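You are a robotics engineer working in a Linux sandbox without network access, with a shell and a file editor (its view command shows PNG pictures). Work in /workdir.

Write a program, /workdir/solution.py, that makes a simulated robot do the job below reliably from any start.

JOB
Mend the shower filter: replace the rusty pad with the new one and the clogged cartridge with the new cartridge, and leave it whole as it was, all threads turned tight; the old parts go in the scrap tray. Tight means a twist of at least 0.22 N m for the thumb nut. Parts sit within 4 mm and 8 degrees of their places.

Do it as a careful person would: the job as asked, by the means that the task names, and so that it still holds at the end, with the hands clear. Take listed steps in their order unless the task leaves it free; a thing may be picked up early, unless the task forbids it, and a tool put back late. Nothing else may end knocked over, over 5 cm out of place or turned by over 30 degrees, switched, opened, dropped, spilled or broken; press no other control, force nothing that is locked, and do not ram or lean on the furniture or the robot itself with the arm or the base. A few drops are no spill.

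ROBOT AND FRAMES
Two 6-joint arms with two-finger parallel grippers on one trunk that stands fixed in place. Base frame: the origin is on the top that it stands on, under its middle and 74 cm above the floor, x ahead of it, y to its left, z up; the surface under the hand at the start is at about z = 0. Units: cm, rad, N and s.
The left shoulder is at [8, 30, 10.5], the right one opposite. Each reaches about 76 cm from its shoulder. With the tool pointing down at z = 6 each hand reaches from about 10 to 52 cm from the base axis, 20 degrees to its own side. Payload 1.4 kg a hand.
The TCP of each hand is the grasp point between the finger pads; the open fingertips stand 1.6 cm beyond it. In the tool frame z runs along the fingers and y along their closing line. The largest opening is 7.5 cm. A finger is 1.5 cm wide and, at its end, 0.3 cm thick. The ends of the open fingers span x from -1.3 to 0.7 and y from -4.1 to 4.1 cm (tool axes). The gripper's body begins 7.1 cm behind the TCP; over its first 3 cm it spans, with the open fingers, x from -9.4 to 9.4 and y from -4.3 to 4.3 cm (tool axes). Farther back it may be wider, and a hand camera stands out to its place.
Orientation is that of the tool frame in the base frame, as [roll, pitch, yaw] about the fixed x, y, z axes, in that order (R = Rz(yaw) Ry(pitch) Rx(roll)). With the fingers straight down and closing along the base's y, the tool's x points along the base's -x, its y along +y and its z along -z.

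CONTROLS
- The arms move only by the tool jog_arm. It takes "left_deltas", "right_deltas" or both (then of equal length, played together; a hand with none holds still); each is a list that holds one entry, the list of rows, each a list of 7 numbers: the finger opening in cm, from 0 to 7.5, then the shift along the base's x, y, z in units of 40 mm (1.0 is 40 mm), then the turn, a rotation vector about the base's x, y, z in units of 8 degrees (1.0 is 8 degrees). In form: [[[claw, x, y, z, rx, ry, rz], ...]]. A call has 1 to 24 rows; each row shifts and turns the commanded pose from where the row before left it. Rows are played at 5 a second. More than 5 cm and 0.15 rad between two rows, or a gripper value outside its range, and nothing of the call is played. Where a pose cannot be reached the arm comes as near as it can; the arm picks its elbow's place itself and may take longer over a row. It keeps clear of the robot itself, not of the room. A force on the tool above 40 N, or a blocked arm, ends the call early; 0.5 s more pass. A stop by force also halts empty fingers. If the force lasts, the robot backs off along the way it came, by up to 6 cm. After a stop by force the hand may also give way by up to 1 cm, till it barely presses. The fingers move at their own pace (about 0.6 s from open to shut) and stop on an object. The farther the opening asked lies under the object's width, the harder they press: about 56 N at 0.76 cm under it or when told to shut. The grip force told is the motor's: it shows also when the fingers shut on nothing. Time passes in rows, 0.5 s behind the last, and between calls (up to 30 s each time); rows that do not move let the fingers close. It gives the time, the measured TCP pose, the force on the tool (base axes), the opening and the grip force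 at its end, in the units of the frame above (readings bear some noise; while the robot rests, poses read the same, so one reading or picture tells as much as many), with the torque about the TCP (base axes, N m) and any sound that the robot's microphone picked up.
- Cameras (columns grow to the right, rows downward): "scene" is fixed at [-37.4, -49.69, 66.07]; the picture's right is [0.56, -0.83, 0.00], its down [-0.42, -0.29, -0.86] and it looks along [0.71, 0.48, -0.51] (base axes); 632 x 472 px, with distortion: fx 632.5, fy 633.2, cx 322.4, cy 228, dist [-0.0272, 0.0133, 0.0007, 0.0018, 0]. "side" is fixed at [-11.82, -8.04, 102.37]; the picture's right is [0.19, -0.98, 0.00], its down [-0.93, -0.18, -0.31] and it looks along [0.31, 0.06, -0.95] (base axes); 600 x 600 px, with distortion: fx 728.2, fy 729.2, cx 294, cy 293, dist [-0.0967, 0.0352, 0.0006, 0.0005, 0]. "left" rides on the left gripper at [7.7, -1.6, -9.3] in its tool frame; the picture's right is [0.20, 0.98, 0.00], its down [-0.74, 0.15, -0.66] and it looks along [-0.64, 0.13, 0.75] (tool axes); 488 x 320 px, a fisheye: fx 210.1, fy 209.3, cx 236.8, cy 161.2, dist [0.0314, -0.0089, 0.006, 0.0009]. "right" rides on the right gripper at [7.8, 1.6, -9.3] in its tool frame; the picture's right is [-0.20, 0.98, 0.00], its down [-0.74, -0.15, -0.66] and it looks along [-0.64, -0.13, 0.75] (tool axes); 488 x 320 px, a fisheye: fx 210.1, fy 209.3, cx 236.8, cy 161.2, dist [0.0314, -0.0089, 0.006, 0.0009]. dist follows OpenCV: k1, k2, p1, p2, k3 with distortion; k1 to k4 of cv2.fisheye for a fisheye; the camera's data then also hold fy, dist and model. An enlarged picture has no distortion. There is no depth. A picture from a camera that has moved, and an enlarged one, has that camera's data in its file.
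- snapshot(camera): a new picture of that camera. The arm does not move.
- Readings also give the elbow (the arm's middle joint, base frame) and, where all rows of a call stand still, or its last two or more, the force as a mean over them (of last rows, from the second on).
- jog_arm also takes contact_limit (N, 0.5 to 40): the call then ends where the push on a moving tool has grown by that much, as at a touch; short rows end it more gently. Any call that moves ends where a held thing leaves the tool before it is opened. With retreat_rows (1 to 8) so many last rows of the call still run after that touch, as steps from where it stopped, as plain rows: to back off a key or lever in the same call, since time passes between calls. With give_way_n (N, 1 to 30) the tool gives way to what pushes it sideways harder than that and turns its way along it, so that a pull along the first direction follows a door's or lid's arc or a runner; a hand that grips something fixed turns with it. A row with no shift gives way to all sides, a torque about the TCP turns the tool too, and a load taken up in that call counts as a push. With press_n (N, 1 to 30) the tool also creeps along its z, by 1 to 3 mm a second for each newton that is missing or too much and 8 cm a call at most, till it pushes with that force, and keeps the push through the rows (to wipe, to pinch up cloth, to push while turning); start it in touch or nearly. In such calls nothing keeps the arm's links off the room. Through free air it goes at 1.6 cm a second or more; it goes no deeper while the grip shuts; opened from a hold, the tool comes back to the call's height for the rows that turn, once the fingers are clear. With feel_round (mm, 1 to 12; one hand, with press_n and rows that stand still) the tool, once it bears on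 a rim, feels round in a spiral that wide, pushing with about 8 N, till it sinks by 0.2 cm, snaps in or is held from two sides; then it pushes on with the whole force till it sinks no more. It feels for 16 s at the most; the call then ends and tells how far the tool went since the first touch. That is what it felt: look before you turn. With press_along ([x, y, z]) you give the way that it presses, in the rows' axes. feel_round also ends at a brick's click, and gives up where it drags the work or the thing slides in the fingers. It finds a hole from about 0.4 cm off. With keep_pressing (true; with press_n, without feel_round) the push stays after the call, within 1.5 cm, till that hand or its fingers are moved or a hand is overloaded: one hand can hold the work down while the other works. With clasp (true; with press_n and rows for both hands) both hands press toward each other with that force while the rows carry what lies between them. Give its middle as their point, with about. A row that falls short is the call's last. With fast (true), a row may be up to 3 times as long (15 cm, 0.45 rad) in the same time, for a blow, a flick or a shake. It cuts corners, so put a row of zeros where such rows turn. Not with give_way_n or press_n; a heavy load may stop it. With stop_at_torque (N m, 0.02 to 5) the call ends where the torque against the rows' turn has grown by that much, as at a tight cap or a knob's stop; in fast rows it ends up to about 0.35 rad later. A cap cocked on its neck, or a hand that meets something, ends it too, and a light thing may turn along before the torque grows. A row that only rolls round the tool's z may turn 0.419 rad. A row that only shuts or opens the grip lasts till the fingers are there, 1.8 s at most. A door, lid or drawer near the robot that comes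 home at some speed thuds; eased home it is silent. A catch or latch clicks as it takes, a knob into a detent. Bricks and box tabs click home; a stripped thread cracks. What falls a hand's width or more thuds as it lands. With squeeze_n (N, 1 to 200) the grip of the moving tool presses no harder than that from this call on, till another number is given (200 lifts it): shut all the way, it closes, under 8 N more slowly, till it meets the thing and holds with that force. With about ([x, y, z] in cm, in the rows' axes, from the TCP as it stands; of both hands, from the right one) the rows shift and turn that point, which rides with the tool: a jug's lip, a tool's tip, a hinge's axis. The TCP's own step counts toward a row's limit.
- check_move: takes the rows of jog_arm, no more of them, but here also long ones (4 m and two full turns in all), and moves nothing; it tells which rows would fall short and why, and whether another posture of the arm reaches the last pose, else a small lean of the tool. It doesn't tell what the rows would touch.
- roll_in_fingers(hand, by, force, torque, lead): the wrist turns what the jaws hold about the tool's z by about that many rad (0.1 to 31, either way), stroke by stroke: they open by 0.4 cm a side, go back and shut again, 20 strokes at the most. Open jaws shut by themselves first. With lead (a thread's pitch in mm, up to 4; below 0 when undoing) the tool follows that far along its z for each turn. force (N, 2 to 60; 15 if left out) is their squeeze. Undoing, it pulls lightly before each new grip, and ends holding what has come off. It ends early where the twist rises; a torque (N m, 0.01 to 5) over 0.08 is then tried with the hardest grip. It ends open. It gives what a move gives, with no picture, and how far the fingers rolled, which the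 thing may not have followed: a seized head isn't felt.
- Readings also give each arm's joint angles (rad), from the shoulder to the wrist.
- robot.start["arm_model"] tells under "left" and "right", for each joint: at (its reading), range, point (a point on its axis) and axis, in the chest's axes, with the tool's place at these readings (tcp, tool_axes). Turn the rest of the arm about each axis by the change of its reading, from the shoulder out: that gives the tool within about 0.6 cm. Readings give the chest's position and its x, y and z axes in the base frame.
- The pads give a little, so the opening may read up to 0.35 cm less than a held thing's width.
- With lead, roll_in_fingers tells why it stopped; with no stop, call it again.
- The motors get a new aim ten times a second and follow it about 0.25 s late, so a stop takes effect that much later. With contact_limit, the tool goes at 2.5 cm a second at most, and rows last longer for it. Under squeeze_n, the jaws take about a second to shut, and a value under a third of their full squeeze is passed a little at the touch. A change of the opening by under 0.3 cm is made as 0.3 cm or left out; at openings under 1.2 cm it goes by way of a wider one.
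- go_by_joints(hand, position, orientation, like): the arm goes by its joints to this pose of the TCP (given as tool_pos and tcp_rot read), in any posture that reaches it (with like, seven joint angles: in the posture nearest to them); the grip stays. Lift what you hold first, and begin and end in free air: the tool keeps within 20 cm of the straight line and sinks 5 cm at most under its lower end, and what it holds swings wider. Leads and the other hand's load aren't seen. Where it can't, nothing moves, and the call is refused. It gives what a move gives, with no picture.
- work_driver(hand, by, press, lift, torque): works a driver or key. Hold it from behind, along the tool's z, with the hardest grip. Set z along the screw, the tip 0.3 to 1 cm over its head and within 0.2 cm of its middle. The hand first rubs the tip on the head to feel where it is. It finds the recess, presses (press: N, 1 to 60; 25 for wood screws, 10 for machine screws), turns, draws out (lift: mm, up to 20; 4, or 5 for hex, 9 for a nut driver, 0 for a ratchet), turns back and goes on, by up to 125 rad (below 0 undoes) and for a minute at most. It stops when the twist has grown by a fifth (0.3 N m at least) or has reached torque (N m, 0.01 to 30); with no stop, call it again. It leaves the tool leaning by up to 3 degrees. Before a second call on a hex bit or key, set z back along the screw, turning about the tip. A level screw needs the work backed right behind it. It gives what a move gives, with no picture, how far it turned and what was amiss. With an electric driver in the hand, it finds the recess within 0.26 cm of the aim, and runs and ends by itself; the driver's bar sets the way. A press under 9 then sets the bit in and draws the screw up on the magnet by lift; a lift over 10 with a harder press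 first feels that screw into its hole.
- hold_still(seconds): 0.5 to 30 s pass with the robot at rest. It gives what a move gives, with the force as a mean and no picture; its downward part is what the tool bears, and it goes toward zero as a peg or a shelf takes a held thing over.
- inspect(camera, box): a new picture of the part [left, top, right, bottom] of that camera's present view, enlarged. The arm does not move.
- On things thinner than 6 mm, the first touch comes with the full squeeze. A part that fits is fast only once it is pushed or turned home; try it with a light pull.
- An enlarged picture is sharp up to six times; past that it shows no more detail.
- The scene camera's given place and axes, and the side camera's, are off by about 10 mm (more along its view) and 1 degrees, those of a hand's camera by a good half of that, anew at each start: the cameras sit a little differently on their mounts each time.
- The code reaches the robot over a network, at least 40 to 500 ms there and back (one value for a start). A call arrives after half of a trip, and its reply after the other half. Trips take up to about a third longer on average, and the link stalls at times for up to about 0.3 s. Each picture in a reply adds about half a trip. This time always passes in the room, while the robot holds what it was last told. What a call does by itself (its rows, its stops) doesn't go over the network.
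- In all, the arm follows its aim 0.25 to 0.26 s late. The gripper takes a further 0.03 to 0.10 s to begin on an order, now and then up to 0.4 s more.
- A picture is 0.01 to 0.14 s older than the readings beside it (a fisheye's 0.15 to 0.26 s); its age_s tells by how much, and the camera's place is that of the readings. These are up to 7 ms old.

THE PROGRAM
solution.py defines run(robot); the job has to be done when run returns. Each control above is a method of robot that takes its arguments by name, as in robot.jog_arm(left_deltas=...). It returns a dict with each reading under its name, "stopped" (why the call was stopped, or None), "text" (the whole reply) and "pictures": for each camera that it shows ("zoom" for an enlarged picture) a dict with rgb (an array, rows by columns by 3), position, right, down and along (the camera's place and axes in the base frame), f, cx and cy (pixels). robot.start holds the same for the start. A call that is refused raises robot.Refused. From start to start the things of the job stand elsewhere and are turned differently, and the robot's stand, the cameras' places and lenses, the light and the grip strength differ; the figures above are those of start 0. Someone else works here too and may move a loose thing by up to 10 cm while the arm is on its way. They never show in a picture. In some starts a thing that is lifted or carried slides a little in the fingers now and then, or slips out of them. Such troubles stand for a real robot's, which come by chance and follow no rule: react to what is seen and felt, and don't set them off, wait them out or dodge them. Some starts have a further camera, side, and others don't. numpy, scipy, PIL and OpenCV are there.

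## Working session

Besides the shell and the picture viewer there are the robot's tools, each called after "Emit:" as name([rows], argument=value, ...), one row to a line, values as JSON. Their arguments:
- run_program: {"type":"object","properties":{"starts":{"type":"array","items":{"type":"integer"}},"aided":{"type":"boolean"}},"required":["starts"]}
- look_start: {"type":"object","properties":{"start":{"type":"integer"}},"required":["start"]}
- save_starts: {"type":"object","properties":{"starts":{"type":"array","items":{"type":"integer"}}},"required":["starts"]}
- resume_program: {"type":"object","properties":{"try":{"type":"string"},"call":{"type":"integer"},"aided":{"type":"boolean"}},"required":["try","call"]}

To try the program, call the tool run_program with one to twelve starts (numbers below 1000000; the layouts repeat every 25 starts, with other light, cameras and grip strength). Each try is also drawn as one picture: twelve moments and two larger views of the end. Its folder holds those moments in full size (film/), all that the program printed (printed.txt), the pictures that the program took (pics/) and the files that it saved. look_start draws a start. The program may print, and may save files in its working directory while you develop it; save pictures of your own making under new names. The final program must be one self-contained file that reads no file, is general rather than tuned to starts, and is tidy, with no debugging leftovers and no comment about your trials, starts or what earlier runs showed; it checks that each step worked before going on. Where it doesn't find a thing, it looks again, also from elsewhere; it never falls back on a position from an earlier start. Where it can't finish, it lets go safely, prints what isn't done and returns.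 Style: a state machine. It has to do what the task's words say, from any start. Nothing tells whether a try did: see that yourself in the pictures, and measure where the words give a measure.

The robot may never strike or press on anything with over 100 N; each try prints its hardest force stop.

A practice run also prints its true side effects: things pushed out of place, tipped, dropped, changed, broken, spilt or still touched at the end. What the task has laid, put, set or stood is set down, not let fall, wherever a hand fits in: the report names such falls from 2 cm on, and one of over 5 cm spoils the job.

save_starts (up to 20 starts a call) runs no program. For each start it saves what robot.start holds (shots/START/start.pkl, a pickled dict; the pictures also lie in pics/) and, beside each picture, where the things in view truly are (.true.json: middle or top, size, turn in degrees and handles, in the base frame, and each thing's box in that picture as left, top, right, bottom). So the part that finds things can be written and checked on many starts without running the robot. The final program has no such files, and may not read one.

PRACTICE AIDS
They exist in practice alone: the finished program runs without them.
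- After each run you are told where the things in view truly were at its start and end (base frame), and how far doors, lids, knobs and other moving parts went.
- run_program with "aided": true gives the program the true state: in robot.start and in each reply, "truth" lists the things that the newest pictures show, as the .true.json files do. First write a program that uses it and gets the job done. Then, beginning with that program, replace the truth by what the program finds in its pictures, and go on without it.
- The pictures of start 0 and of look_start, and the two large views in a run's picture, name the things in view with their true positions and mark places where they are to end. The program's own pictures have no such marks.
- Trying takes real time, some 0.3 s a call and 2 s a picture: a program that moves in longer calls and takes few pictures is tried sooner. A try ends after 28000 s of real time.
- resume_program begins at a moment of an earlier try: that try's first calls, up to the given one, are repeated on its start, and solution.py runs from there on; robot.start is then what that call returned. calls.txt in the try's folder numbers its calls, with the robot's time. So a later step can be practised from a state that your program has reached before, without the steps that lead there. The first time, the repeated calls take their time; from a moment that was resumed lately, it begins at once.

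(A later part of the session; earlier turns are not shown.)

```bash
cd /workdir/dev; cat src/70_plan.py
```

```text
# ---------------------------------------------------------------- which hand takes a part, how, and where to

FALLEN_TILTS = (-47, -44, -40, -30, -20, -5, 10, 20, 29, 33, 36)      # at which a fallen part may be taken


@dataclass
class Move:
    part: Part
    arm: Arm
    grasp: Hold             # as planned
    hold: Hold              # as last seen
    goal: str
    target: np.ndarray
    yaw: float = 0.0
    landing: tuple = None   # the pitch and hold with which a fallen part is set down


@dataclass
class Stroke:
    ease: float
    low: float
    high: float
    entry: float            # the yaw at which the hand comes down on the nut and leaves it

    @property
    def span(self):
        return self.high - self.low


def clears_table(arm, part, hold):
    """Whether fingers, gripper and camera stay off what the part rests on."""
    balls = arm.hand(part.opening, NO_LOAD)
    heights = (balls[:, :3] - hold.pos) @ hold.rot[:, 2] - balls[:, 3]
    return (heights > np.where(balls[:, 2] < -3, 0.5, 0.1)).all()


def landings(arm, part, grasp, tilt):
    """The ways in which a fallen part that was taken at this tilt can be set down: a quarter turn on, or so nearly
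    that it settles, and else as it lay. Each is the part as it then rests, the hold on it, and a cost."""
    middle = grasp.pos + part.top / 2 * grasp.rot[:, 2]
    for quarters in (-1, 1, 0):
        landed = part.tipped(90 * quarters)
        for short in range(0, 15 if landed.top > 2.5 else 25, 2):
            rot = landed.hold(tilt + quarters * (90 - short)).rot
            hold = Hold(rot, middle - landed.top / 2 * rot[:, 2])
            if not (quarters and landed.pitch == 180) and clears_table(arm, landed, hold):
                yield landed, hold, 0.2 * short if quarters else 8 + 0.05 * abs(tilt + 20)
                break


class Planner:
    def __init__(self, bench):
        self.bench, self.kept_free = bench, {}

    def ease(self, arm, part, hold, bases, place, rise=None, yaws=YAWS):
        """How well the hand gets at the part on each base from each yaw; minus infinity where it cannot."""
        bench = self.bench
        things = [*bench.furniture(), *bench.loose(part.name), *bench.tray_body(hollow=place == "tray")]
        things += [] if place == "rod" else bench.filter_body()
        heights = np.multiply.outer([0, rise or part.hover(place)], UP)[:, None, None]
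        stances = arm.stance(*hold.tool(arm, bases[:, None] + heights, yaws))
        gaps, margins = arm.clearance(stances, things, arm.hand(part.opening, NO_LOAD))
        gap, margin, strain = gaps.min(0), margins.min(0), 0.15 * np.maximum(stances[0, ..., 1] - 44, 0)
        ease = np.interp(gap, [0.2, 0.7, 3.5], [-4, 0.7, 3.5]) + np.interp(margin, [0, 0.04, 0.2], [-3, 0.4, 2])
        ease -= 0.3 * np.abs(yaws) + strain
        for stance in arm.shunned:
            ease -= 4 * (length((stances[0] - stance) * STANCE_SCALE) < 6)
        return np.where((gap > 0.2) & (margin > 0), ease, -np.inf)

    def best_yaw(self, arm, part, hold, base, place, yaws=YAWS):
        if place == "rod" and part.model is nut_model:
            return self.stroke(arm, part, hold).entry
        ease = self.ease(arm, part, hold, base[None], place, yaws=yaws)[0]
        if np.isinf(ease.max()):
            raise Trouble(f"the {arm.side} hand cannot get there with the {part.name}")
        return yaws[ease.argmax()]

    def stroke(self, arm, nut, hold):
        """The best range of yaws, up to a third of a turn, through which the hand can turn the nut."""
        seat = self.bench.on_rod(nut.seat)[None]
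        ease, entry = (self.ease(arm, nut, hold, seat, "rod", rise)[0] for rise in (1.3, None))
        ranges = [slice(i, i + steps + 1) for steps in range(3, 9) for i in range(len(YAWS) - steps)]
        worth = [min(ease[each].min(), entry[each].max()) + 0.6 * (len(YAWS[each]) - 9) for each in ranges]
        best = ranges[np.argmax(worth)]
        return Stroke(max(worth), YAWS[best][0], YAWS[best][-1], YAWS[best][entry[best].argmax()])

    def spots(self, part, place):
        """Where the part may be put in this place, and what each spot is worth."""
        bench = self.bench
        if place == "rod":
            return bench.on_rod(part.seat)[None], np.zeros(1)
        if place == "tray":
            offsets = np.mgrid[-3.2:3.3:1.6, -3.2:3.3:1.6, 0:1].reshape(3, -1).T
            spots = offsets @ about_z(bench.tray[2]).T + at_height(bench.tray, TRAY_FLOOR)
            room = [np.full(len(spots), 9.0)] + [thing.distance(spots) for thing in bench.loose(part.name)]
            free = np.min(room, 0) > part.footprint + 1
            first = not any(other.place == "tray" for other in bench.parts)
            return spots[free], length(offsets[free]) * (0.5 if first else -0.15)
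        spots = np.mgrid[8:45:3.5, -42:43:3.5, 0:1].reshape(3, -1).T
        fixed = [*bench.furniture(), *bench.filter_body(), *bench.tray_body()]
        loose = bench.loose(part.name) + [post for other, post in self.kept_free.items()
                                          if other.name != part.name and other.place == "rod"]
        room = [thing.distance(spots + UP) - part.top / 2 for thing in fixed]
        room += [thing.distance(spots + UP) - max(part.top, thing.top) / 2 for thing in loose]
        room = np.min(room, 0) - part.footprint
        worth = 0.6 * np.minimum(room, 9.0 if part.pitch else 5.5) - 0.06 * length(spots - bench.on_rod(0))
        return spots[room > 1], worth[room > 1]

    def rate(self, part, bases, place, wanted):
        """The ease for each arm and tilt, as far as wanted, at each base."""
        table = np.full((2, len(part.tilts), len(bases)), -np.inf)
        for a, t in np.argwhere(wanted):
            arm, tilt = self.bench.arms[a], part.tilts[t]
            near = length(bases - arm.foot) < 60
            if place == "rod" and tilt not in part.rod_tilts or not near.any():
                continue
            if place == "rod" and part.model is nut_model:
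                table[a, t] = self.stroke(arm, part, part.hold(tilt)).ease
            else:
                table[a, t, near] = self.ease(arm, part, part.hold(tilt), bases[near], place).max(1)
        return table - 0.3 * np.arange(len(part.tilts))[:, None]

    def move(self, part, goal):
        """The move that takes the part to its goal or, where one grip cannot, to a spot where it is taken anew."""
        everything = np.ones((2, len(part.tilts)), bool)
        source = self.rate(part, part.base[None], part.place, everything)
        spots, worth = self.spots(part, goal)
        target = self.rate(part, spots, goal, np.isfinite(source[..., 0]) if goal == "table" else everything)
        options = source + target + worth
        if np.isinf(options.max(initial=-np.inf)) and goal != "table":
            target, goal = (target + worth).max(-1, keepdims=True, initial=-np.inf), "table"
            spots, worth = self.spots(part, goal)
            stage = self.rate(part, spots, goal, np.isfinite(np.maximum(source, target))[..., 0])
            options = source + stage + (stage + target).max((0, 1)) + worth
        if np.isinf(options.max(initial=-np.inf)):
            return None
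        a, t, spot = np.unravel_index(options.argmax(), options.shape)
        return Move(part, self.bench.arms[a], part.hold(part.tilts[t]), part.hold(part.tilts[t]), goal, spots[spot])

    def stand_up(self, part):
        """The move that brings a fallen part a quarter turn nearer to standing. Where the hand cannot take it so,
        the move lays it down in the open, with its underside pointing away from the arm."""
        options = []
        for arm, way, tilt, lean in product(self.bench.arms, part.ways(), FALLEN_TILTS, (0, -17, 17)):
            grasp = way.hold(tilt, lean)
            ease = self.ease(arm, way, grasp, way.base[None], way.place, yaws=way.yaws(arm)).max() - 0.08 * abs(lean)
            if np.isfinite(ease) and (way.lying or not lean) and clears_table(arm, way, grasp):
                options += [(ease - cost, arm, way, grasp, landed, hold)
                            for landed, hold, cost in landings(arm, way, grasp, tilt)]
        for _, arm, way, grasp, landed, hold in sorted(options, key=lambda option: -option[0]):
            spots, worth = self.spots(landed, "table")
            pointing = -3 * np.sin(deg(landed.pitch)) * np.cos(YAWS + arm.random.normal(0, 0.7))
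            worth = worth[:, None] + self.ease(arm, landed, hold, spots, "table") + pointing
            if np.isfinite(worth.max(initial=-np.inf)):
                spot, yaw = np.unravel_index((worth + arm.random.random(worth.shape)).argmax(), worth.shape)
                part.pitch, part.yaw = way.pitch, way.yaw
                return Move(part, arm, grasp, grasp, "table", spots[spot], YAWS[yaw], (landed.pitch, hold))
        return None

    def redirect(self, move, goal):
        """Gives a move whose part is in the hand the best spot that the hand gets to as it holds it now."""
        spots, worth = self.spots(move.part, goal)
        worth = worth[:, None] + self.ease(move.arm, move.part, move.hold, spots, goal)
        if np.isinf(worth.max(initial=-np.inf)):
            raise Trouble(f"there is no room for the {move.part.name} on the {goal}")
        (spot, yaw), move.goal = np.unravel_index(worth.argmax(), worth.shape), goal
        move.target, move.yaw = spots[spot], YAWS[yaw]

    def keep_room_for(self, part):
        move = self.move(part, "table")
        self.kept_free = {part: part.post(move.target)} if move else {}

    def working_stances(self, arm):
        """Stances over the whole filter that are like those in which the hand will work at the rod."""
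        stances = []
        for part in self.bench.parts[0], self.bench.parts[5]:
            hold = part.hold(max(part.rod_tilts))
            ease = self.ease(arm, part, hold, part.base[None], "rod")[0]
            sides = [YAWS < -0.5, YAWS > 0.5] + ([] if part.soft else [np.abs(YAWS) < 0.3])
            yaws = [YAWS[side][ease[side].argmax()] for side in sides if np.isfinite(ease[side].max())]
            stances += [arm.stance(*hold.tool(arm, self.bench.on_rod(TIP + 3), yaw)) for yaw in yaws]
        obstacles = self.bench.obstacles(arm)
        return [stance for stance in stances if np.greater(arm.clearance(stance, obstacles), (1, 0.01)).all()]

    def beside_rod(self, move):
        """Poses near the rod's end in which the held part shows against a clear background, the best first."""
        arm, over = move.arm, self.bench.on_rod(TIP + 1.3)
        pos, rot = move.hold.tool(arm, over, move.yaw)
        sides = apply(about_z(deg([0, 180, 90, 270])), unit(at_height(rot[:, 1], 0)))
        places = pos + (move.part.radius + 2.6) * sides
        gap, margin = arm.clearance(arm.stance(places, np.array([rot] * 4)), self.bench.obstacles(arm))
        ease = np.minimum(gap, 2) + 20 * np.minimum(margin, 0.1) - [0, 0, 0.8, 0.8]
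        return [(places[i], rot) for i in np.argsort(-ease) if gap[i] > 0.3 and margin[i] > 0.02] + [(pos, rot)]
```

```bash
cd /workdir/dev; head -c 29000 src/80_job.py
```

```text
# ---------------------------------------------------------------- the job

TIGHT = 0.45                # N m beyond the joints' friction, with a good margin over what is asked
TIGHT_ENOUGH = 0.33         # where the fingers slip on the nut before that
MOST_SETBACKS, MOST_STEPS = 25, 500
AIMS = np.vstack([np.zeros(3), np.zeros(3), circle(0.2, 0, 5)[0], circle(0.38, 0, 8)[0]])


class Job:
    """The state machine. Each state is a method that does one step, checks it and returns the next state."""

    def __init__(self, robot):
        self.robot, self.bench = robot, Bench(robot)
        self.planner = Planner(self.bench)
        self.nut, ring, self.bell, disc, old_cartridge, old_pad, new_pad, new_cartridge = self.bench.parts
        self.scrap = [old_cartridge, old_pad]
        self.wanted = [new_pad, new_cartridge, disc, self.bell, ring, self.nut]
        self.stage, self.move, self.tight, self.setbacks, self.steps = self.calibrate, None, False, 0, 0

    def attempt(self, state):
        try:
            return state()
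        except (Trouble, self.robot.Refused, ValueError) as trouble:
            print(f"{state.__name__}: {trouble}")
            self.setbacks += 1
            return self.recover

    def step(self, state):
        self.steps += 1
        return self.give_up() if self.setbacks > MOST_SETBACKS or self.steps > MOST_STEPS else self.attempt(state)

    # ---- getting to know the bench

    def calibrate(self):
        bench = self.bench
        for arm in bench.arms:
            for stance in (REST, *LOOKOUTS[:3]):
                bench.go(arm, stance)
                if bench.sight_fingers(arm):
                    break
            else:
                raise Trouble(f"the {arm.side} camera does not make out its fingers")
        bench.find_filter()
        for arm in bench.arms:
            bench.make_way(arm)
            bench.sight_all_round(arm, 3, careful=True)
        bench.fix_site()
        self.stage = self.survey
        return self.survey

    def survey(self):
        self.bench.survey()
        self.stage = self.refine
        return self.refine

    def refine(self):
        """Calibrates the arms in the postures in which they will work at the rod."""
        bench = self.bench
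        bench.survey()
        for arm in bench.arms:
            bench.make_way(arm)
            bench.sight_all_round(arm, 4)
            for stance in self.planner.working_stances(arm):
                arm.travel_to(stance)
                bench.sight_filter(arm)
        bench.search_tray()
        self.planner.keep_room_for(self.bell)
        self.stage = self.choose
        return self.choose

    # ---- what comes next

    def next_step(self):
        """The part that is to be moved next and its goal, as they follow from where the parts are."""
        stack = [part for part in self.bench.parts if part.place == "rod"]
        stack.sort(key=lambda part: part.seat + part.height)
        for part in self.bench.parts:
            if part in self.scrap and part.place == "table":
                return part, "tray"
            if part not in self.scrap and (part.pitch or part.place == "tray"):
                return part, "table"
        if stack != self.wanted[:len(stack)]:
            return stack[-1], "tray" if stack[-1] in self.scrap else "table"
        if len(stack) < len(self.wanted):
            return self.wanted[len(stack)], "rod"
        return (None, None) if self.tight else (self.nut, "table")

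    def choose(self):
        self.move = None
        if self.bench.missing():
            return self.find
        part, goal = self.next_step()
        if part is None:
            return self.finish
        self.move = self.planner.stand_up(part) if part.pitch else self.planner.move(part, goal)
        if self.move is None:
            part.place = "rod" if part.place == "rod" else "unknown"
            raise Trouble(f"neither hand gets the {part.name} to the {goal}")
        return self.take

    def find(self):
        for part in self.bench.parts:
            if part.place == "unknown" and part.base is not None:
                self.bench.search_near(part)
        self.bench.survey()
        return self.choose

    # ---- taking a part

    def take(self):
        part, arm, hover = self.move.part, self.move.arm, self.move.part.hover(self.move.part.place)
        yaw = self.planner.best_yaw(arm, part, self.move.hold, part.base, part.place, part.yaws(arm))
        part.yaw = arm.bearing(part.base) + yaw
        self.bench.make_way(arm)
        arm.grip(part.opening)
        arm.travel(*self.over_part(hover))
        if part.place == "rod":
            arm.settle(*self.over_part(hover), 0.25, 2)
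        elif not self.aim(hover, 2.5):
            part.place = "unknown"
            raise Trouble(f"the {part.name} is not where it was")
        arm.lower(*self.over_part(0.25))
        if part.place != "rod":
            self.aim(0.25, 0.7)
        elif part is self.nut:
            return self.unscrew
        self.close(self.over_part(0), part.squeeze)
        return self.lift

    def over_part(self, rise):
        """The tool's pose so far above its grip on the part."""
        part, arm = self.move.part, self.move.arm
        return self.move.hold.tool(arm, part.base + rise * UP, part.yaw - arm.bearing(part.base))

    def aim(self, rise, span):
        """Sees the part anew and brings the hand over it; tells whether it showed within span of its place."""
        part, arm = self.move.part, self.move.arm
        fit = look_at(arm, part, part.base, span)
        if fit is None or length(fit.pos - part.base) > span + 0.2:
            return False
        part.put(fit)
        arm.line(*self.over_part(rise), rest=0)
        return True

    def close(self, pose, squeeze):
        """Shuts the fingers on the part at this pose of the tool."""
        part, arm = self.move.part, self.move.arm
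        arm.settle(*pose, 0.14, 3)
        arm.grip(0, squeeze)
        if not -(1.3 if part.soft else 0.45) < arm.width - 2 * part.radius < 0.3:
            part.place = "unknown"
            raise Trouble(f"the fingers shut to {arm.width:.1f} cm, and not on the {part.name}")

    def bear(self, hold):
        self.move.hold, arm = hold, self.move.arm
        arm.load, arm.load_width = self.move.part.balls(hold), arm.width

    def lift(self):
        move, part, arm = self.move, self.move.part, self.move.arm
        pos, rot = arm.pose()
        unscrewed = part is self.nut and part.place == "rod"
        self.bear(move.hold if unscrewed else Hold(move.hold.rot, rot.T @ (part.base - pos) * [1, 0, 1]))
        clear = part.base[2] + (part.hover(part.place) if part.place != "table" else 7 if move.landing else 3)
        part.place = "hand"
        for _ in range(8):
            if self.held_base()[2] > clear - 0.3:
                break
            height = arm.pose()[0][2] + min(4.0, clear + 0.2 - self.held_base()[2])
            arm.reach_for(at_height(pos, height), rot, step=1.5)
        else:
            raise Trouble(f"the {part.name} does not come free")
        if move.landing:
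            part.pitch = move.landing[0]
            self.bear(move.landing[1])
        return self.thread if move.goal == "rod" else self.set_down

    def held_base(self):
        pos, rot = self.move.arm.pose()
        return pos + rot @ self.move.hold.pos

    def tool_for(self, base):
        """The tool's pose at which the held part rests on base."""
        return self.move.hold.tool(self.move.arm, base, self.move.yaw)

    def measure(self):
        """Sees how the part sits in the fingers; tells whether the picture showed it."""
        hold = None if self.move.landing else look_in_fingers(self.move.arm, self.move.part, self.move.hold)
        if hold is not None:
            self.bear(hold)
        return hold is not None

    def withdraw(self):
        """Takes the hand, full or empty, straight up till it is clear of the place where it worked."""
        part, base = self.move.part, self.held_base()
        at_rod = length(base - self.bench.on_rod(base[2])) < 2
        clear = part.seat + part.hover("rod") if at_rod else part.hover("tray" if self.bench.in_tray(base) else "table")
        if base[2] < clear:
            self.move.arm.rise(clear + 0.4 - base[2], step=2.0)

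    # ---- setting it down

    def set_down(self):
        move, part, arm = self.move, self.move.part, self.move.arm
        if not move.landing:
            move.yaw = self.planner.best_yaw(arm, part, move.hold, move.target, move.goal)
        self.hover_over_target()
        if move.goal == "tray":
            shift = self.bench.tray_shift(arm)
            if length(shift) > 1.2:
                self.planner.redirect(move, "tray")
                return self.set_down
            move.target = move.target + shift
            self.hover_over_target()
        self.measure()
        arm.lower(*self.tool_for(move.target + 1.4 * UP))
        arm.settle(*self.tool_for(move.target + 1.4 * UP), 0.2, 2)
        if not arm.touch_down(3.0):
            raise Trouble(f"the {part.name} finds nothing to stand on")
        self.release(move.goal)
        fit = None if move.landing and not part.lying else look_at(arm, part, part.base, 1.0)
        if fit is None:
            part.place = "unknown"
        else:
            part.put(fit)
        return self.choose

    def hover_over_target(self):
        move = self.move
        self.bench.make_way(move.arm)
        move.arm.travel(*self.tool_for(move.target + move.part.hover(move.goal) * UP))

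    def release(self, place):
        part, arm = self.move.part, self.move.arm
        part.base, part.yaw, part.place = self.held_base(), heading(arm.pose()[1] @ self.move.hold.rot[:, 0]), place
        arm.grip(part.opening)
        self.withdraw()

    def lay_aside(self):
        """Sends the held part to the table, where it will be taken anew."""
        self.withdraw()
        self.measure()
        self.planner.redirect(self.move, "table")
        return self.set_down

    # ---- putting it on the rod

    def thread(self):
        move, part, arm = self.move, self.move.part, self.move.arm
        move.yaw = self.planner.best_yaw(arm, part, move.hold, self.bench.on_rod(part.seat), "rod")
        for pose in self.planner.beside_rod(move):
            arm.travel(*pose)
            if self.measure():
                break
        else:
            raise Trouble(f"the {part.name} does not show in the fingers")
        self.check_hold()
        arm.reach_for(*self.tool_for(self.bench.on_rod(TIP + 1.2)))
        for gate in part.gates:
            self.pass_gate(gate)
        return self.screw if part is self.nut else self.seat

    def check_hold(self):
        part, grasp, hold = self.move.part, self.move.grasp, self.move.hold
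        slid = grasp.rot.T @ (hold.pos + part.grip * (hold.rot - grasp.rot)[:, 2] - grasp.pos)
        if lean_of(grasp.rot.T @ hold.rot) > deg(12) or abs(slid[0]) > 1.0 or slid[2] > part.grip + 0.8:
            raise Trouble(f"the {part.name} has slid too far in the fingers")

    def pass_gate(self, gate):
        """Gets the part's base past a height at which it may catch, aiming ever farther round the rod's axis."""
        part, arm = self.move.part, self.move.arm
        for aim in AIMS:
            for rise in (0.9, 0.65, 0.4):
                arm.reach_for(*self.tool_for(self.bench.on_rod(gate + rise) + aim), step=1.5, rest=2)
            for _ in range(3):
                miss = at_height(self.bench.on_rod(0) + aim - self.held_base(), 0)
                if length(miss) > 0.07:
                    arm.shift(miss, rest=2)
            arm.rise(gate - 1.0 - self.held_base()[2], step=0.4, rest=2)
            if part is not self.bell:
                self.measure()
            if self.on_thread() if part is self.nut else self.held_base()[2] < gate - 0.5:
                return
            arm.rise(1.8)
            if part is not self.bell:
                self.measure()
                self.check_hold()
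        raise Trouble(f"the {part.name} does not go on the rod")

    def on_thread(self):
        """Tries the nut from side to side; on the rod's end it does not follow."""
        arm, places = self.move.arm, []
        if self.held_base()[2] > TIP + 0.05:
            return False
        arm.rise(0.3, rest=0)
        side = unit(at_height(arm.pose()[1][:, 1], 0))
        for way in (0.7, -1.4, 0.7):
            arm.shift(way * side, rest=2)
            places.append(self.held_base() @ side)
        return np.ptp(places) < 0.7

    def seat(self):
        part, arm = self.move.part, self.move.arm
        if self.held_base()[2] > part.seat + 1.2:
            arm.lower(*self.tool_for(self.bench.on_rod(part.seat + 1.0)))
        arm.touch_down(self.held_base()[2] - part.seat + 0.6)
        if self.held_base()[2] > part.seat + 0.7:
            raise Trouble(f"the {part.name} does not reach its seat")
        self.release("rod")
        if not self.bench.find_on_rod(arm, part):
            part.place = "unknown"
        return self.choose

    # ---- the nut

    def grip_nut(self, yaw, squeeze):
        arm = self.move.arm
        arm.grip(2 * self.nut.radius + 1.2)
        arm.swing(self.nut.base, yaw, rest=0)
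        self.close(self.move.hold.tool(arm, self.nut.base, yaw), squeeze)

    def turn_nut(self, yaw, **options):
        """Turns the nut till the hand is at this yaw, and reckons how high it then stands on its thread."""
        arm, nut = self.move.arm, self.nut
        before = arm.yaw_at(nut.base)
        stopped = arm.swing(nut.base, yaw, rest=2, **options)
        height = nut.base[2] + PITCH * (arm.yaw_at(nut.base) - before) / deg(360)
        nut.base = self.bench.on_rod(np.clip(height, nut.seat, nut.seat + NUT_TRAVEL))
        return stopped

    def unscrew(self):
        """Turns the nut back stroke by stroke, pulling lightly in the later ones, until it comes along."""
        arm, nut = self.move.arm, self.nut
        stroke, self.tight = self.planner.stroke(arm, nut, self.move.hold), False
        for count in range(int(deg(9 * 360) / stroke.span)):
            self.grip_nut(stroke.low, HARDEST if count < 2 else nut.squeeze)
            before, pull = arm.pose()[0][2], 0.6 * (nut.base[2] > nut.seat + NUT_TRAVEL / 2)
            self.turn_nut(stroke.high, rise=pull)
            if pull and arm.pose()[0][2] - before > 0.35:
                arm.swing(nut.base, stroke.entry, rise=0.8)
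                return self.lift
            if pull:
                arm.rise(-0.55, rest=0)
        raise Trouble("the thumb nut does not come off")

    def screw(self):
        """Runs the nut down stroke by stroke, and tightens it wherever the twist rises."""
        arm, nut = self.move.arm, self.nut
        stroke = self.planner.stroke(arm, nut, self.move.hold)
        nut.base = self.bench.on_rod(nut.seat + NUT_TRAVEL)
        self.turn_nut(stroke.low, rise=-0.2)
        nut.place, self.move.hold = "rod", self.move.grasp
        idle, enough = [arm.torque[2]], TIGHT
        for count in range(int(deg(10 * 360) / stroke.span)):
            self.grip_nut(stroke.high, nut.squeeze)
            if count < 3:
                arm.rise(-0.15, rest=0)
            if not self.turn_nut(stroke.low, stop_at_torque=0.2) and arm.torque[2] < np.median(idle) + 0.2:
                idle.append(arm.torque[2])
                continue
            twist = self.tighten(stroke, np.median(idle))
            if twist > enough:
                return self.leave_nut
            enough = TIGHT_ENOUGH if twist > 0.2 else enough
        raise Trouble("the thumb nut does not get tight")

    def tighten(self, stroke, idle):
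        """Turns on in small steps with the hardest grip; returns the highest twist that lasted through two."""
        arm, axis, twists = self.move.arm, self.nut.base, [0.0, 0.0]
        self.grip_nut(stroke.high, HARDEST)
        while arm.yaw_at(axis) > stroke.low and len(twists) < 25 and min(twists[-2:]) < TIGHT:
            self.turn_nut(arm.yaw_at(axis) - deg(3))
            twists.append(arm.torque[2] - idle)
            if len(twists) > 7 and max(twists) < 0.12:
                break
        self.turn_nut(arm.yaw_at(axis) + deg(3))
        return np.minimum(twists[1:], twists[:-1]).max()

    def leave_nut(self):
        """Lets go, and makes sure that the nut got tight on its seat and not on the way there."""
        arm, nut = self.move.arm, self.nut
        reckoned = nut.base[2]
        arm.grip(nut.opening)
        arm.swing(nut.base, self.planner.stroke(arm, nut, self.move.hold).entry)
        self.withdraw()
        if not self.bench.find_on_rod(arm, nut):
            self.bench.search_near(nut)
        if max(reckoned, nut.base[2]) > nut.seat + 0.45:
            raise Trouble("the thumb nut is tight before it is down")
        self.tight = True
        return self.choose

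    # ---- setbacks, and the end

    def recover(self):
        """Frees the hand, and goes on from what is then known."""
        if self.move is not None:
            part, arm = self.move.part, self.move.arm
            if len(arm.load):
                return self.lay_aside
            if part.place == "hand":
                part.base, part.place = self.held_base(), "unknown"
            arm.grip(part.opening)
            self.withdraw()
            self.move = None
        return self.stage

    def finish(self):
        for arm in self.bench.arms:
            self.bench.go(arm, REST)
        print("The filter is mended.")
        return None

    def let_go(self):
        """Sinks the held part onto whatever is under it, and opens the hand."""
        self.move.arm.touch_down(self.held_base()[2] + 1.5)
        self.release("unknown")

    def give_up(self):
        """Puts down what is held, clears the hands as far as that works, and tells what is left to do."""
        state = self.recover
        for _ in range(6):
            if state != self.stage:
                state = self.attempt(state)
        for arm in self.bench.arms:
            if len(arm.load):
                self.attempt(self.let_go)
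            self.attempt(lambda: self.bench.go(arm, REST))
        left = [f"the {part.name} is not in the scrap tray" for part in self.scrap if part.place != "tray"]
        left += [f"the {part.name} is not on the rod" for part in self.wanted if part.place != "rod"]
        print("Not done: " + "; ".join(left + ["the thumb nut is not tightened"] * (not self.tight)) + ".")
        return None


def run(robot):
    job = Job(robot)
    state = job.calibrate
    while state is not None:
        state = job.step(state)
```

```bash
cd /workdir/dev; cat tracer.py devsol.py show.py dbg.py t1.py mont.py rep.py build.py; ls ../runs | tail -30; df -h /workdir | tail -1
```

```text
"""dev wrapper: logs looks and states, keeps views, pickles the job at each state"""
from harness import *
import harness, sol, time
from sol import *
np.set_printoptions(precision=2,suppress=True,linewidth=220)
P=None; JOB=None; MAXSET=8
import builtins
LOG=[]
def print(*a,flush=False):
    if not LOG: LOG.append(open('log.txt','w'))
    builtins.print(*a,file=LOG[0],flush=True)
def both(*a): print(*a); builtins.print(*a)
sol.print=lambda *a: both('!!',P.n,*a)
def T(n):
    t=P.truth.get(n) if P else None
    return t
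def tinfo(n,base=None,h=0):
    t=T(n)
    if t is None: return ''
    c=np.array(t['centre'],float)
    return ' | true %s tilt %s'%(c,t['tilt'])+('' if base is None else ' err %s'%(base+h/2*UP-c))
_fit=sol.fit_edges; FITS=[]
def fit_edges(view,model,*a,**k):
    f=_fit(view,model,*a,**k); FITS.append((view,model,f)); return f
sol.fit_edges=fit_edges
def bestfit():
    return max(FITS,key=lambda x:x[2].score) if FITS else None
def store(tag,**k):
    b=bestfit()
    if b is None: return '-'
    v,m,f=b; keep(v,tag,rot=f.rot,pos=f.pos,n=P.n,truth={a:dict(t) for a,t in P.truth.items()},**k)
    return 'v%d %.2f/%d'%(len(harness.VIEWS)-1,f.score,f.count)
_fp=sol.fit_part
def fit_part(view,part,base,span):
    FITS.clear(); r=_fp(view,part,base,span); a=ARM[0]
    s=store('at '+part.name,name=part.name,base=np.array(base),span=span,pose=a.pose(),width=a.width,pitch=part.pitch,yaw=part.yaw)
    print('   look',a.side[0],part.name,'p%d'%part.pitch if part.pitch else '',s,'NONE' if r.score<GOOD_FIT else 'at %s moved %s'%(r.pos,r.pos-base)+(' yaw %.0f'%np.degrees(heading(r.rot[:,0])) if part.lying else ''),tinfo(part.name,r.pos,part.top)); return r
sol.fit_part=fit_part
ARM=[None]; _zoom=Arm.zoom
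def zoom(arm,*a): ARM[0]=arm; return _zoom(arm,*a)
Arm.zoom=zoom
_note=Arm.note
def note(arm,reply):
    _note(arm,reply); arm.force=np.array(reply.get(arm.side+'_mean force',reply[arm.side+'_force']))
Arm.note=note
def upgrade(job):
    import truth
    class R: start=truth.start(0)
    fresh=Bench(R).parts
    for old,new in zip(job.bench.parts,fresh):
        keepv={k:v for k,v in old.__dict__.items() if k in('place','base','pitch','yaw')}
        old.__dict__.clear(); old.__dict__.update(new.__dict__); old.__dict__.update(keepv)
_lif=sol.look_in_fingers
def look_in_fingers(arm,part,hold):
    FITS.clear(); r=_lif(arm,part,hold); pos,rot=arm.pose(); s=store('in '+part.name,name=part.name,hold=(hold.rot,hold.pos),pose=(pos,rot),width=arm.width)
    h=r or hold; c=pos+rot@(h.pos+part.top/2*h.rot[:,2])
    print('   hand',arm.side[0],part.name,s,'NONE' if r is None else 'shift %s turn %s'%(hold.rot.T@(r.pos-hold.pos),np.degrees(turn_of(hold.rot.T@r.rot))[:2]),'w',arm.width,tinfo(part.name,c)); return r
sol.look_in_fingers=look_in_fingers
def wrapm(cls,name,after):
    f=getattr(cls,name)
    def g(self,*a,**k):
        FITS.clear(); r=f(self,*a,**k); after(self,r,*a,**k); return r
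    g.__name__=name; setattr(cls,name,g)
def st(arm):
    s=arm.stance(*arm.pose()); return '(%.0f,%.0f,%.0f,%.0f,%.0f)'%(np.degrees(s[0]),s[1],s[2],np.degrees(s[3]),np.degrees(s[4]))
def _sf(b,r,arm,site=None):
    x=bestfit(); s=store('filter')
    print('   sight',arm.side[0],st(arm),s,r,'tip off mm',None if b.site is None else (x[2].pos+16*x[2].rot[:,2]-b.on_rod(16))*10,np.round(x[2].shares,2))
wrapm(Bench,'sight_filter',_sf)
wrapm(Bench,'sight_fingers',lambda b,r,arm: print('   fingers',arm.side[0],store('fingers'),r))
_fs=sol.find_square
def find_square(view,model,*a):
    FITS.clear(); r=_fs(view,model,*a)
    if FITS: print('   square',model.__name__,store(model.__name__),None if r is None else table_pose(r),[(round(f.score,2),f.count) for v,m,f in FITS],tinfo('leaflet' if 'leaf' in model.__name__ else 'scrap tray'))
    return r
sol.find_square=find_square
wrapm(Arm,'touch_down',lambda arm,r,d: print('   touch',r,'base',JOB.held_base(),'F',arm.force,'w',arm.width))
_snap=Arm.snapshot
def snapshot(arm):
    v=_snap(arm); keep(v,'snap',n=P.n,truth={a:dict(t) for a,t in P.truth.items()},pose=arm.pose(),width=arm.width); print('   snap',arm.side[0],st(arm),'v%d'%(len(harness.VIEWS)-1)); return v
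Arm.snapshot=snapshot
_jog=Arm.jog
def jog(arm,rows,**k):
    r=_jog(arm,rows,**k)
    if r: print('   STOP',arm.side[0],P.n,r,st(arm))
    t=P.last['text']
    for l in t.split('\n'):
        if not l.startswith(('t:','left','right','chest')): print('   TEXT',P.n,l[:200])
    return r
Arm.jog=jog
_swing=Arm.swing; SW=[]
def swing(arm,axis,yaw,rise=0.0,**k):
    z=arm.pose()[0][2]; y=arm.yaw_at(axis); r=_swing(arm,axis,yaw,rise,**k)
    if arm.claw==0: SW.append('%.0f/%.2f/%.2f'%(np.degrees(arm.yaw_at(axis)-y),arm.pose()[0][2]-z,arm.torque[2])+('!' if r else ''))
    return r
Arm.swing=swing
_rise=Arm.rise
def rise(arm,h,**k):
    p=arm.pose()[0]; r=_rise(arm,h,**k)
    if len(arm.load) and h<-.7: print('   sink %.2f'%h,'did',arm.pose()[0]-p,'base-rod',JOB.held_base()-JOB.bench.on_rod(0),'F',arm.force)
    return r
Arm.rise=rise
wrapm(Job,'on_thread',lambda j,r: print('   on_thread',r,'base',j.held_base()-j.bench.on_rod(0)))
wrapm(Job,'tighten',lambda j,r,*a: print('   tighten %.2f'%r,'idle %.2f'%a[1],'w',j.move.arm.width,'nut z %.2f'%j.nut.base[2]))
wrapm(Bench,'tray_shift',lambda b,r,*a: print('   tray_shift',r))
_lr=sol.looks_rusty
def looks_rusty(view,part):
    r=_lr(view,part); print('   rusty',part.name,r); return r
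sol.looks_rusty=looks_rusty
_lower=Arm.lower
def lower(arm,pos,rot):
    r=_lower(arm,pos,rot)
    if len(arm.load): print('   lowered, off',arm.pose()[0]-pos,'F',arm.force,'w',arm.width)
    return r
Arm.lower=lower
_shift=Arm.shift
def shift(arm,way,**k):
    p=arm.pose()[0]; r=_shift(arm,way,**k)
    if way[2]==0 and length(way)>.5: print('   shift',way,'did',arm.pose()[0]-p,'F',arm.force)
    return r
Arm.shift=shift
def tl(h): return np.degrees(np.arctan2(-h.rot[2,0],-h.rot[2,2]))
sol.rusty_pad_model=sol.held_bell_model=None
def drive(robot,ck=None,stop=None,first=None):
    global P,JOB
    LOG.clear(); harness.VIEWS.clear()
    if ck:
        JOB,name=pickle.load(open(ck,'rb')); P=JOB.robot; P.attach(robot); upgrade(JOB); state=getattr(JOB,first or name)
    else:
        P=Proxy(robot); JOB=Job(P); state=JOB.calibrate
    t0=time.time(); c0=time.process_time(); print('clock',time.strftime('%H:%M:%S'))
    try:
        while state is not None:
            m=JOB.move; name=state.__name__
            if name!='choose':
                print('[%d t%.0f real%.0f cpu%.0f] %s'%(P.n,P.last['t'],time.time()-t0,time.process_time()-c0,name),*([m.part.name,m.arm.side,'%s>%s'%(m.part.place,m.goal),m.target,'tilt %.0f'%tl(m.grasp),'' if not m.landing else 'pitch %d>%d tilt2 %.0f'%(m.part.pitch,m.landing[0],tl(m.landing[1]))] if name=='take' else []),flush=True)
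            pickle.dump((JOB,name),open('ck_%04d_%s.pkl'%(P.n,name),'wb'))
            if stop and stop(JOB,name): break
            if JOB.setbacks>MAXSET: break
            state=JOB.step(state)
            if SW: print('   swings',' '.join(SW),tinfo('thumb nut')); SW.clear()
            if name in('calibrate',): print('   site',JOB.bench.site,tinfo('filter bell'))
        both('end: calls',P.n,'t',P.last['t'],'real %.0f cpu %.0f'%(time.time()-t0,time.process_time()-c0),'setbacks',JOB.setbacks)
    except Exception: both(traceback.format_exc())
    finally: dump(P)
import sys; sys.path.insert(0,'/workdir/dev')
import tracer
def run(robot): tracer.drive(robot)
import sys,glob; from harness import *; from sol import *; from mont import mont
def views(run): return pickle.load(open(sorted(glob.glob(f'/workdir/runs/{run}*'))[0]+'/views.pkl','rb'))
def asview(e):
    v=View(e['pic'],e['eye'],e['axes'])
    if 'pose' in e and 'width' in e:
        B=hand_blocks(e['width'],e['pose'][1],e['pose'][0]); v.blocked=lambda p: np.any([b.hides(p,v.eye) for b in B],0)
        if e['tag']=='snap': v.mask_hand()
    return v
def pic(e,g=.7): return (255*(e['pic']['rgb']/255.)**g).astype(np.uint8)
if __name__=='__main__':
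    V=views(sys.argv[1]); sel=eval('V[%s]'%sys.argv[2]) if len(sys.argv)>2 else V
    mont([label(overlay(asview(e),whole_filter_model,e['fit'].rot,e['fit'].pos) if e['tag']=='filter' else pic(e),e['tag']) for e in sel],'a',int(sys.argv[3]) if len(sys.argv)>3 else 4,int(sys.argv[4]) if len(sys.argv)>4 else 320)
import numpy as np, cv2
def overlay(view,model,rot,pos,gamma=.7,col=(0,255,0),im=None):
    if im is None: im=(255*(view.lens['rgb']/255.)**gamma).astype(np.uint8)
    for e in model(rot.T@(view.eye-pos)):
        if not len(e.points): continue
        W=e.points@rot.T+pos; b=view.blocked(W)
        for q,bb in zip(view.project(W),b):
            if np.abs(q).max()<5000: cv2.circle(im,(int(round(q[0]*8)),int(round(q[1]*8))),8,(255,0,255) if bb else col,-1,cv2.LINE_AA,3)
    return im
def label(im,t):
    im=np.ascontiguousarray(im); cv2.putText(im,t,(4,16),0,.5,(0,0,0),3); cv2.putText(im,t,(4,16),0,.5,(255,255,0),1); return im
from show import *
import time
from truth import start
class R:
    def __init__(s): s.start=start(0)
B=Bench(R()); nut,ring,bell,disc,oc,op,npad,nc=B.parts
class Ar:
    def __init__(s,e): s.v=asview(e); s.e=e; s.width=e['width']
    def zoom(s,*a): return s.v
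    def pose(s): return s.e['pose']
if __name__=='__main__':
    V=views('031_start13'); ims=[]
    for sn,e in zip([e for e in V if e['tag']=='snap'],[e for e in V if e['tag']=='lying']):
        v=asview(sn); t=time.time(); g=replace(bell,pitch=90)
        c=scan(v,lambda eye:g.edges(eye,18),np.array([20,-20,0.]),16,.6,deg(np.arange(-90,90,15)),.42); t=time.time()-t
        up=scan(v,lambda eye:bell.edges(eye,18),np.array([20,-20,0.]),16,.45,[0.],.42)
        out=[]
        for base,g.yaw in c[:1]:
            for w in (g,g.tipped(180)):
                f=fit_part(asview(e),w,base,1.2); out.append('%.2f %s top %.0f %s'%(f.score,f.pos,np.degrees(wrap(heading(f.rot[:,0])+(w.pitch<0)*np.pi)),np.round(f.shares,1)))
                if f.score>.7 and len(ims)<6: ims.append(overlay(asview(e),w.edges,f.rot,f.pos))
        ups=[round(fit_part(asview(e),w,b,1.2).score,2) for b,_ in up for w in(bell,bell.tipped(180))]
        print('%.1fs'%t,len(c),' | '.join(out),'upright',ups)
    mont(ims,'a',3,420)
import cv2,numpy as np
def mont(ims,path,cols=4,size=None):
    ims=[np.ascontiguousarray(i) for i in ims]
    if size: ims=[cv2.resize(i,(size,int(size*i.shape[0]/i.shape[1])),interpolation=cv2.INTER_AREA) for i in ims]
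    h=max(i.shape[0] for i in ims); w=max(i.shape[1] for i in ims)
    R=(len(ims)+cols-1)//cols; o=np.zeros((R*h,cols*w,3),np.uint8)
    for k,i in enumerate(ims): o[k//cols*h:k//cols*h+i.shape[0],k%cols*w:k%cols*w+i.shape[1]]=i
    cv2.imwrite('/workdir/view/'+path+'.png',o[...,::-1])
def rep(p,a,b):
    p='/workdir/dev/src/'+p; s=open(p).read(); assert s.count(a)==1,(p,s.count(a),a); open(p,'w').write(s.replace(a,b))
import glob
def source(): return ''.join(open(f).read() for f in sorted(glob.glob('/workdir/dev/src/*.py')))
if __name__=='__main__': open('/workdir/dev/sol.py','w').write(source())
030_start7
030_start8
031_start13
032_start13
033_start13
034_start15
035_start31
035_start34
035_start40
035_start41
035_start42
035_start43
035_start44
035_start45
035_start46
035_start47
035_start48
035_start49
036_start40
036_start42
036_start43
036_start44
036_start47
036_start48
036_start53
036_start56
036_start60
036_start62
036_start69
036_start71
/dev/vda        252G  5.0G   77G   7% /
```

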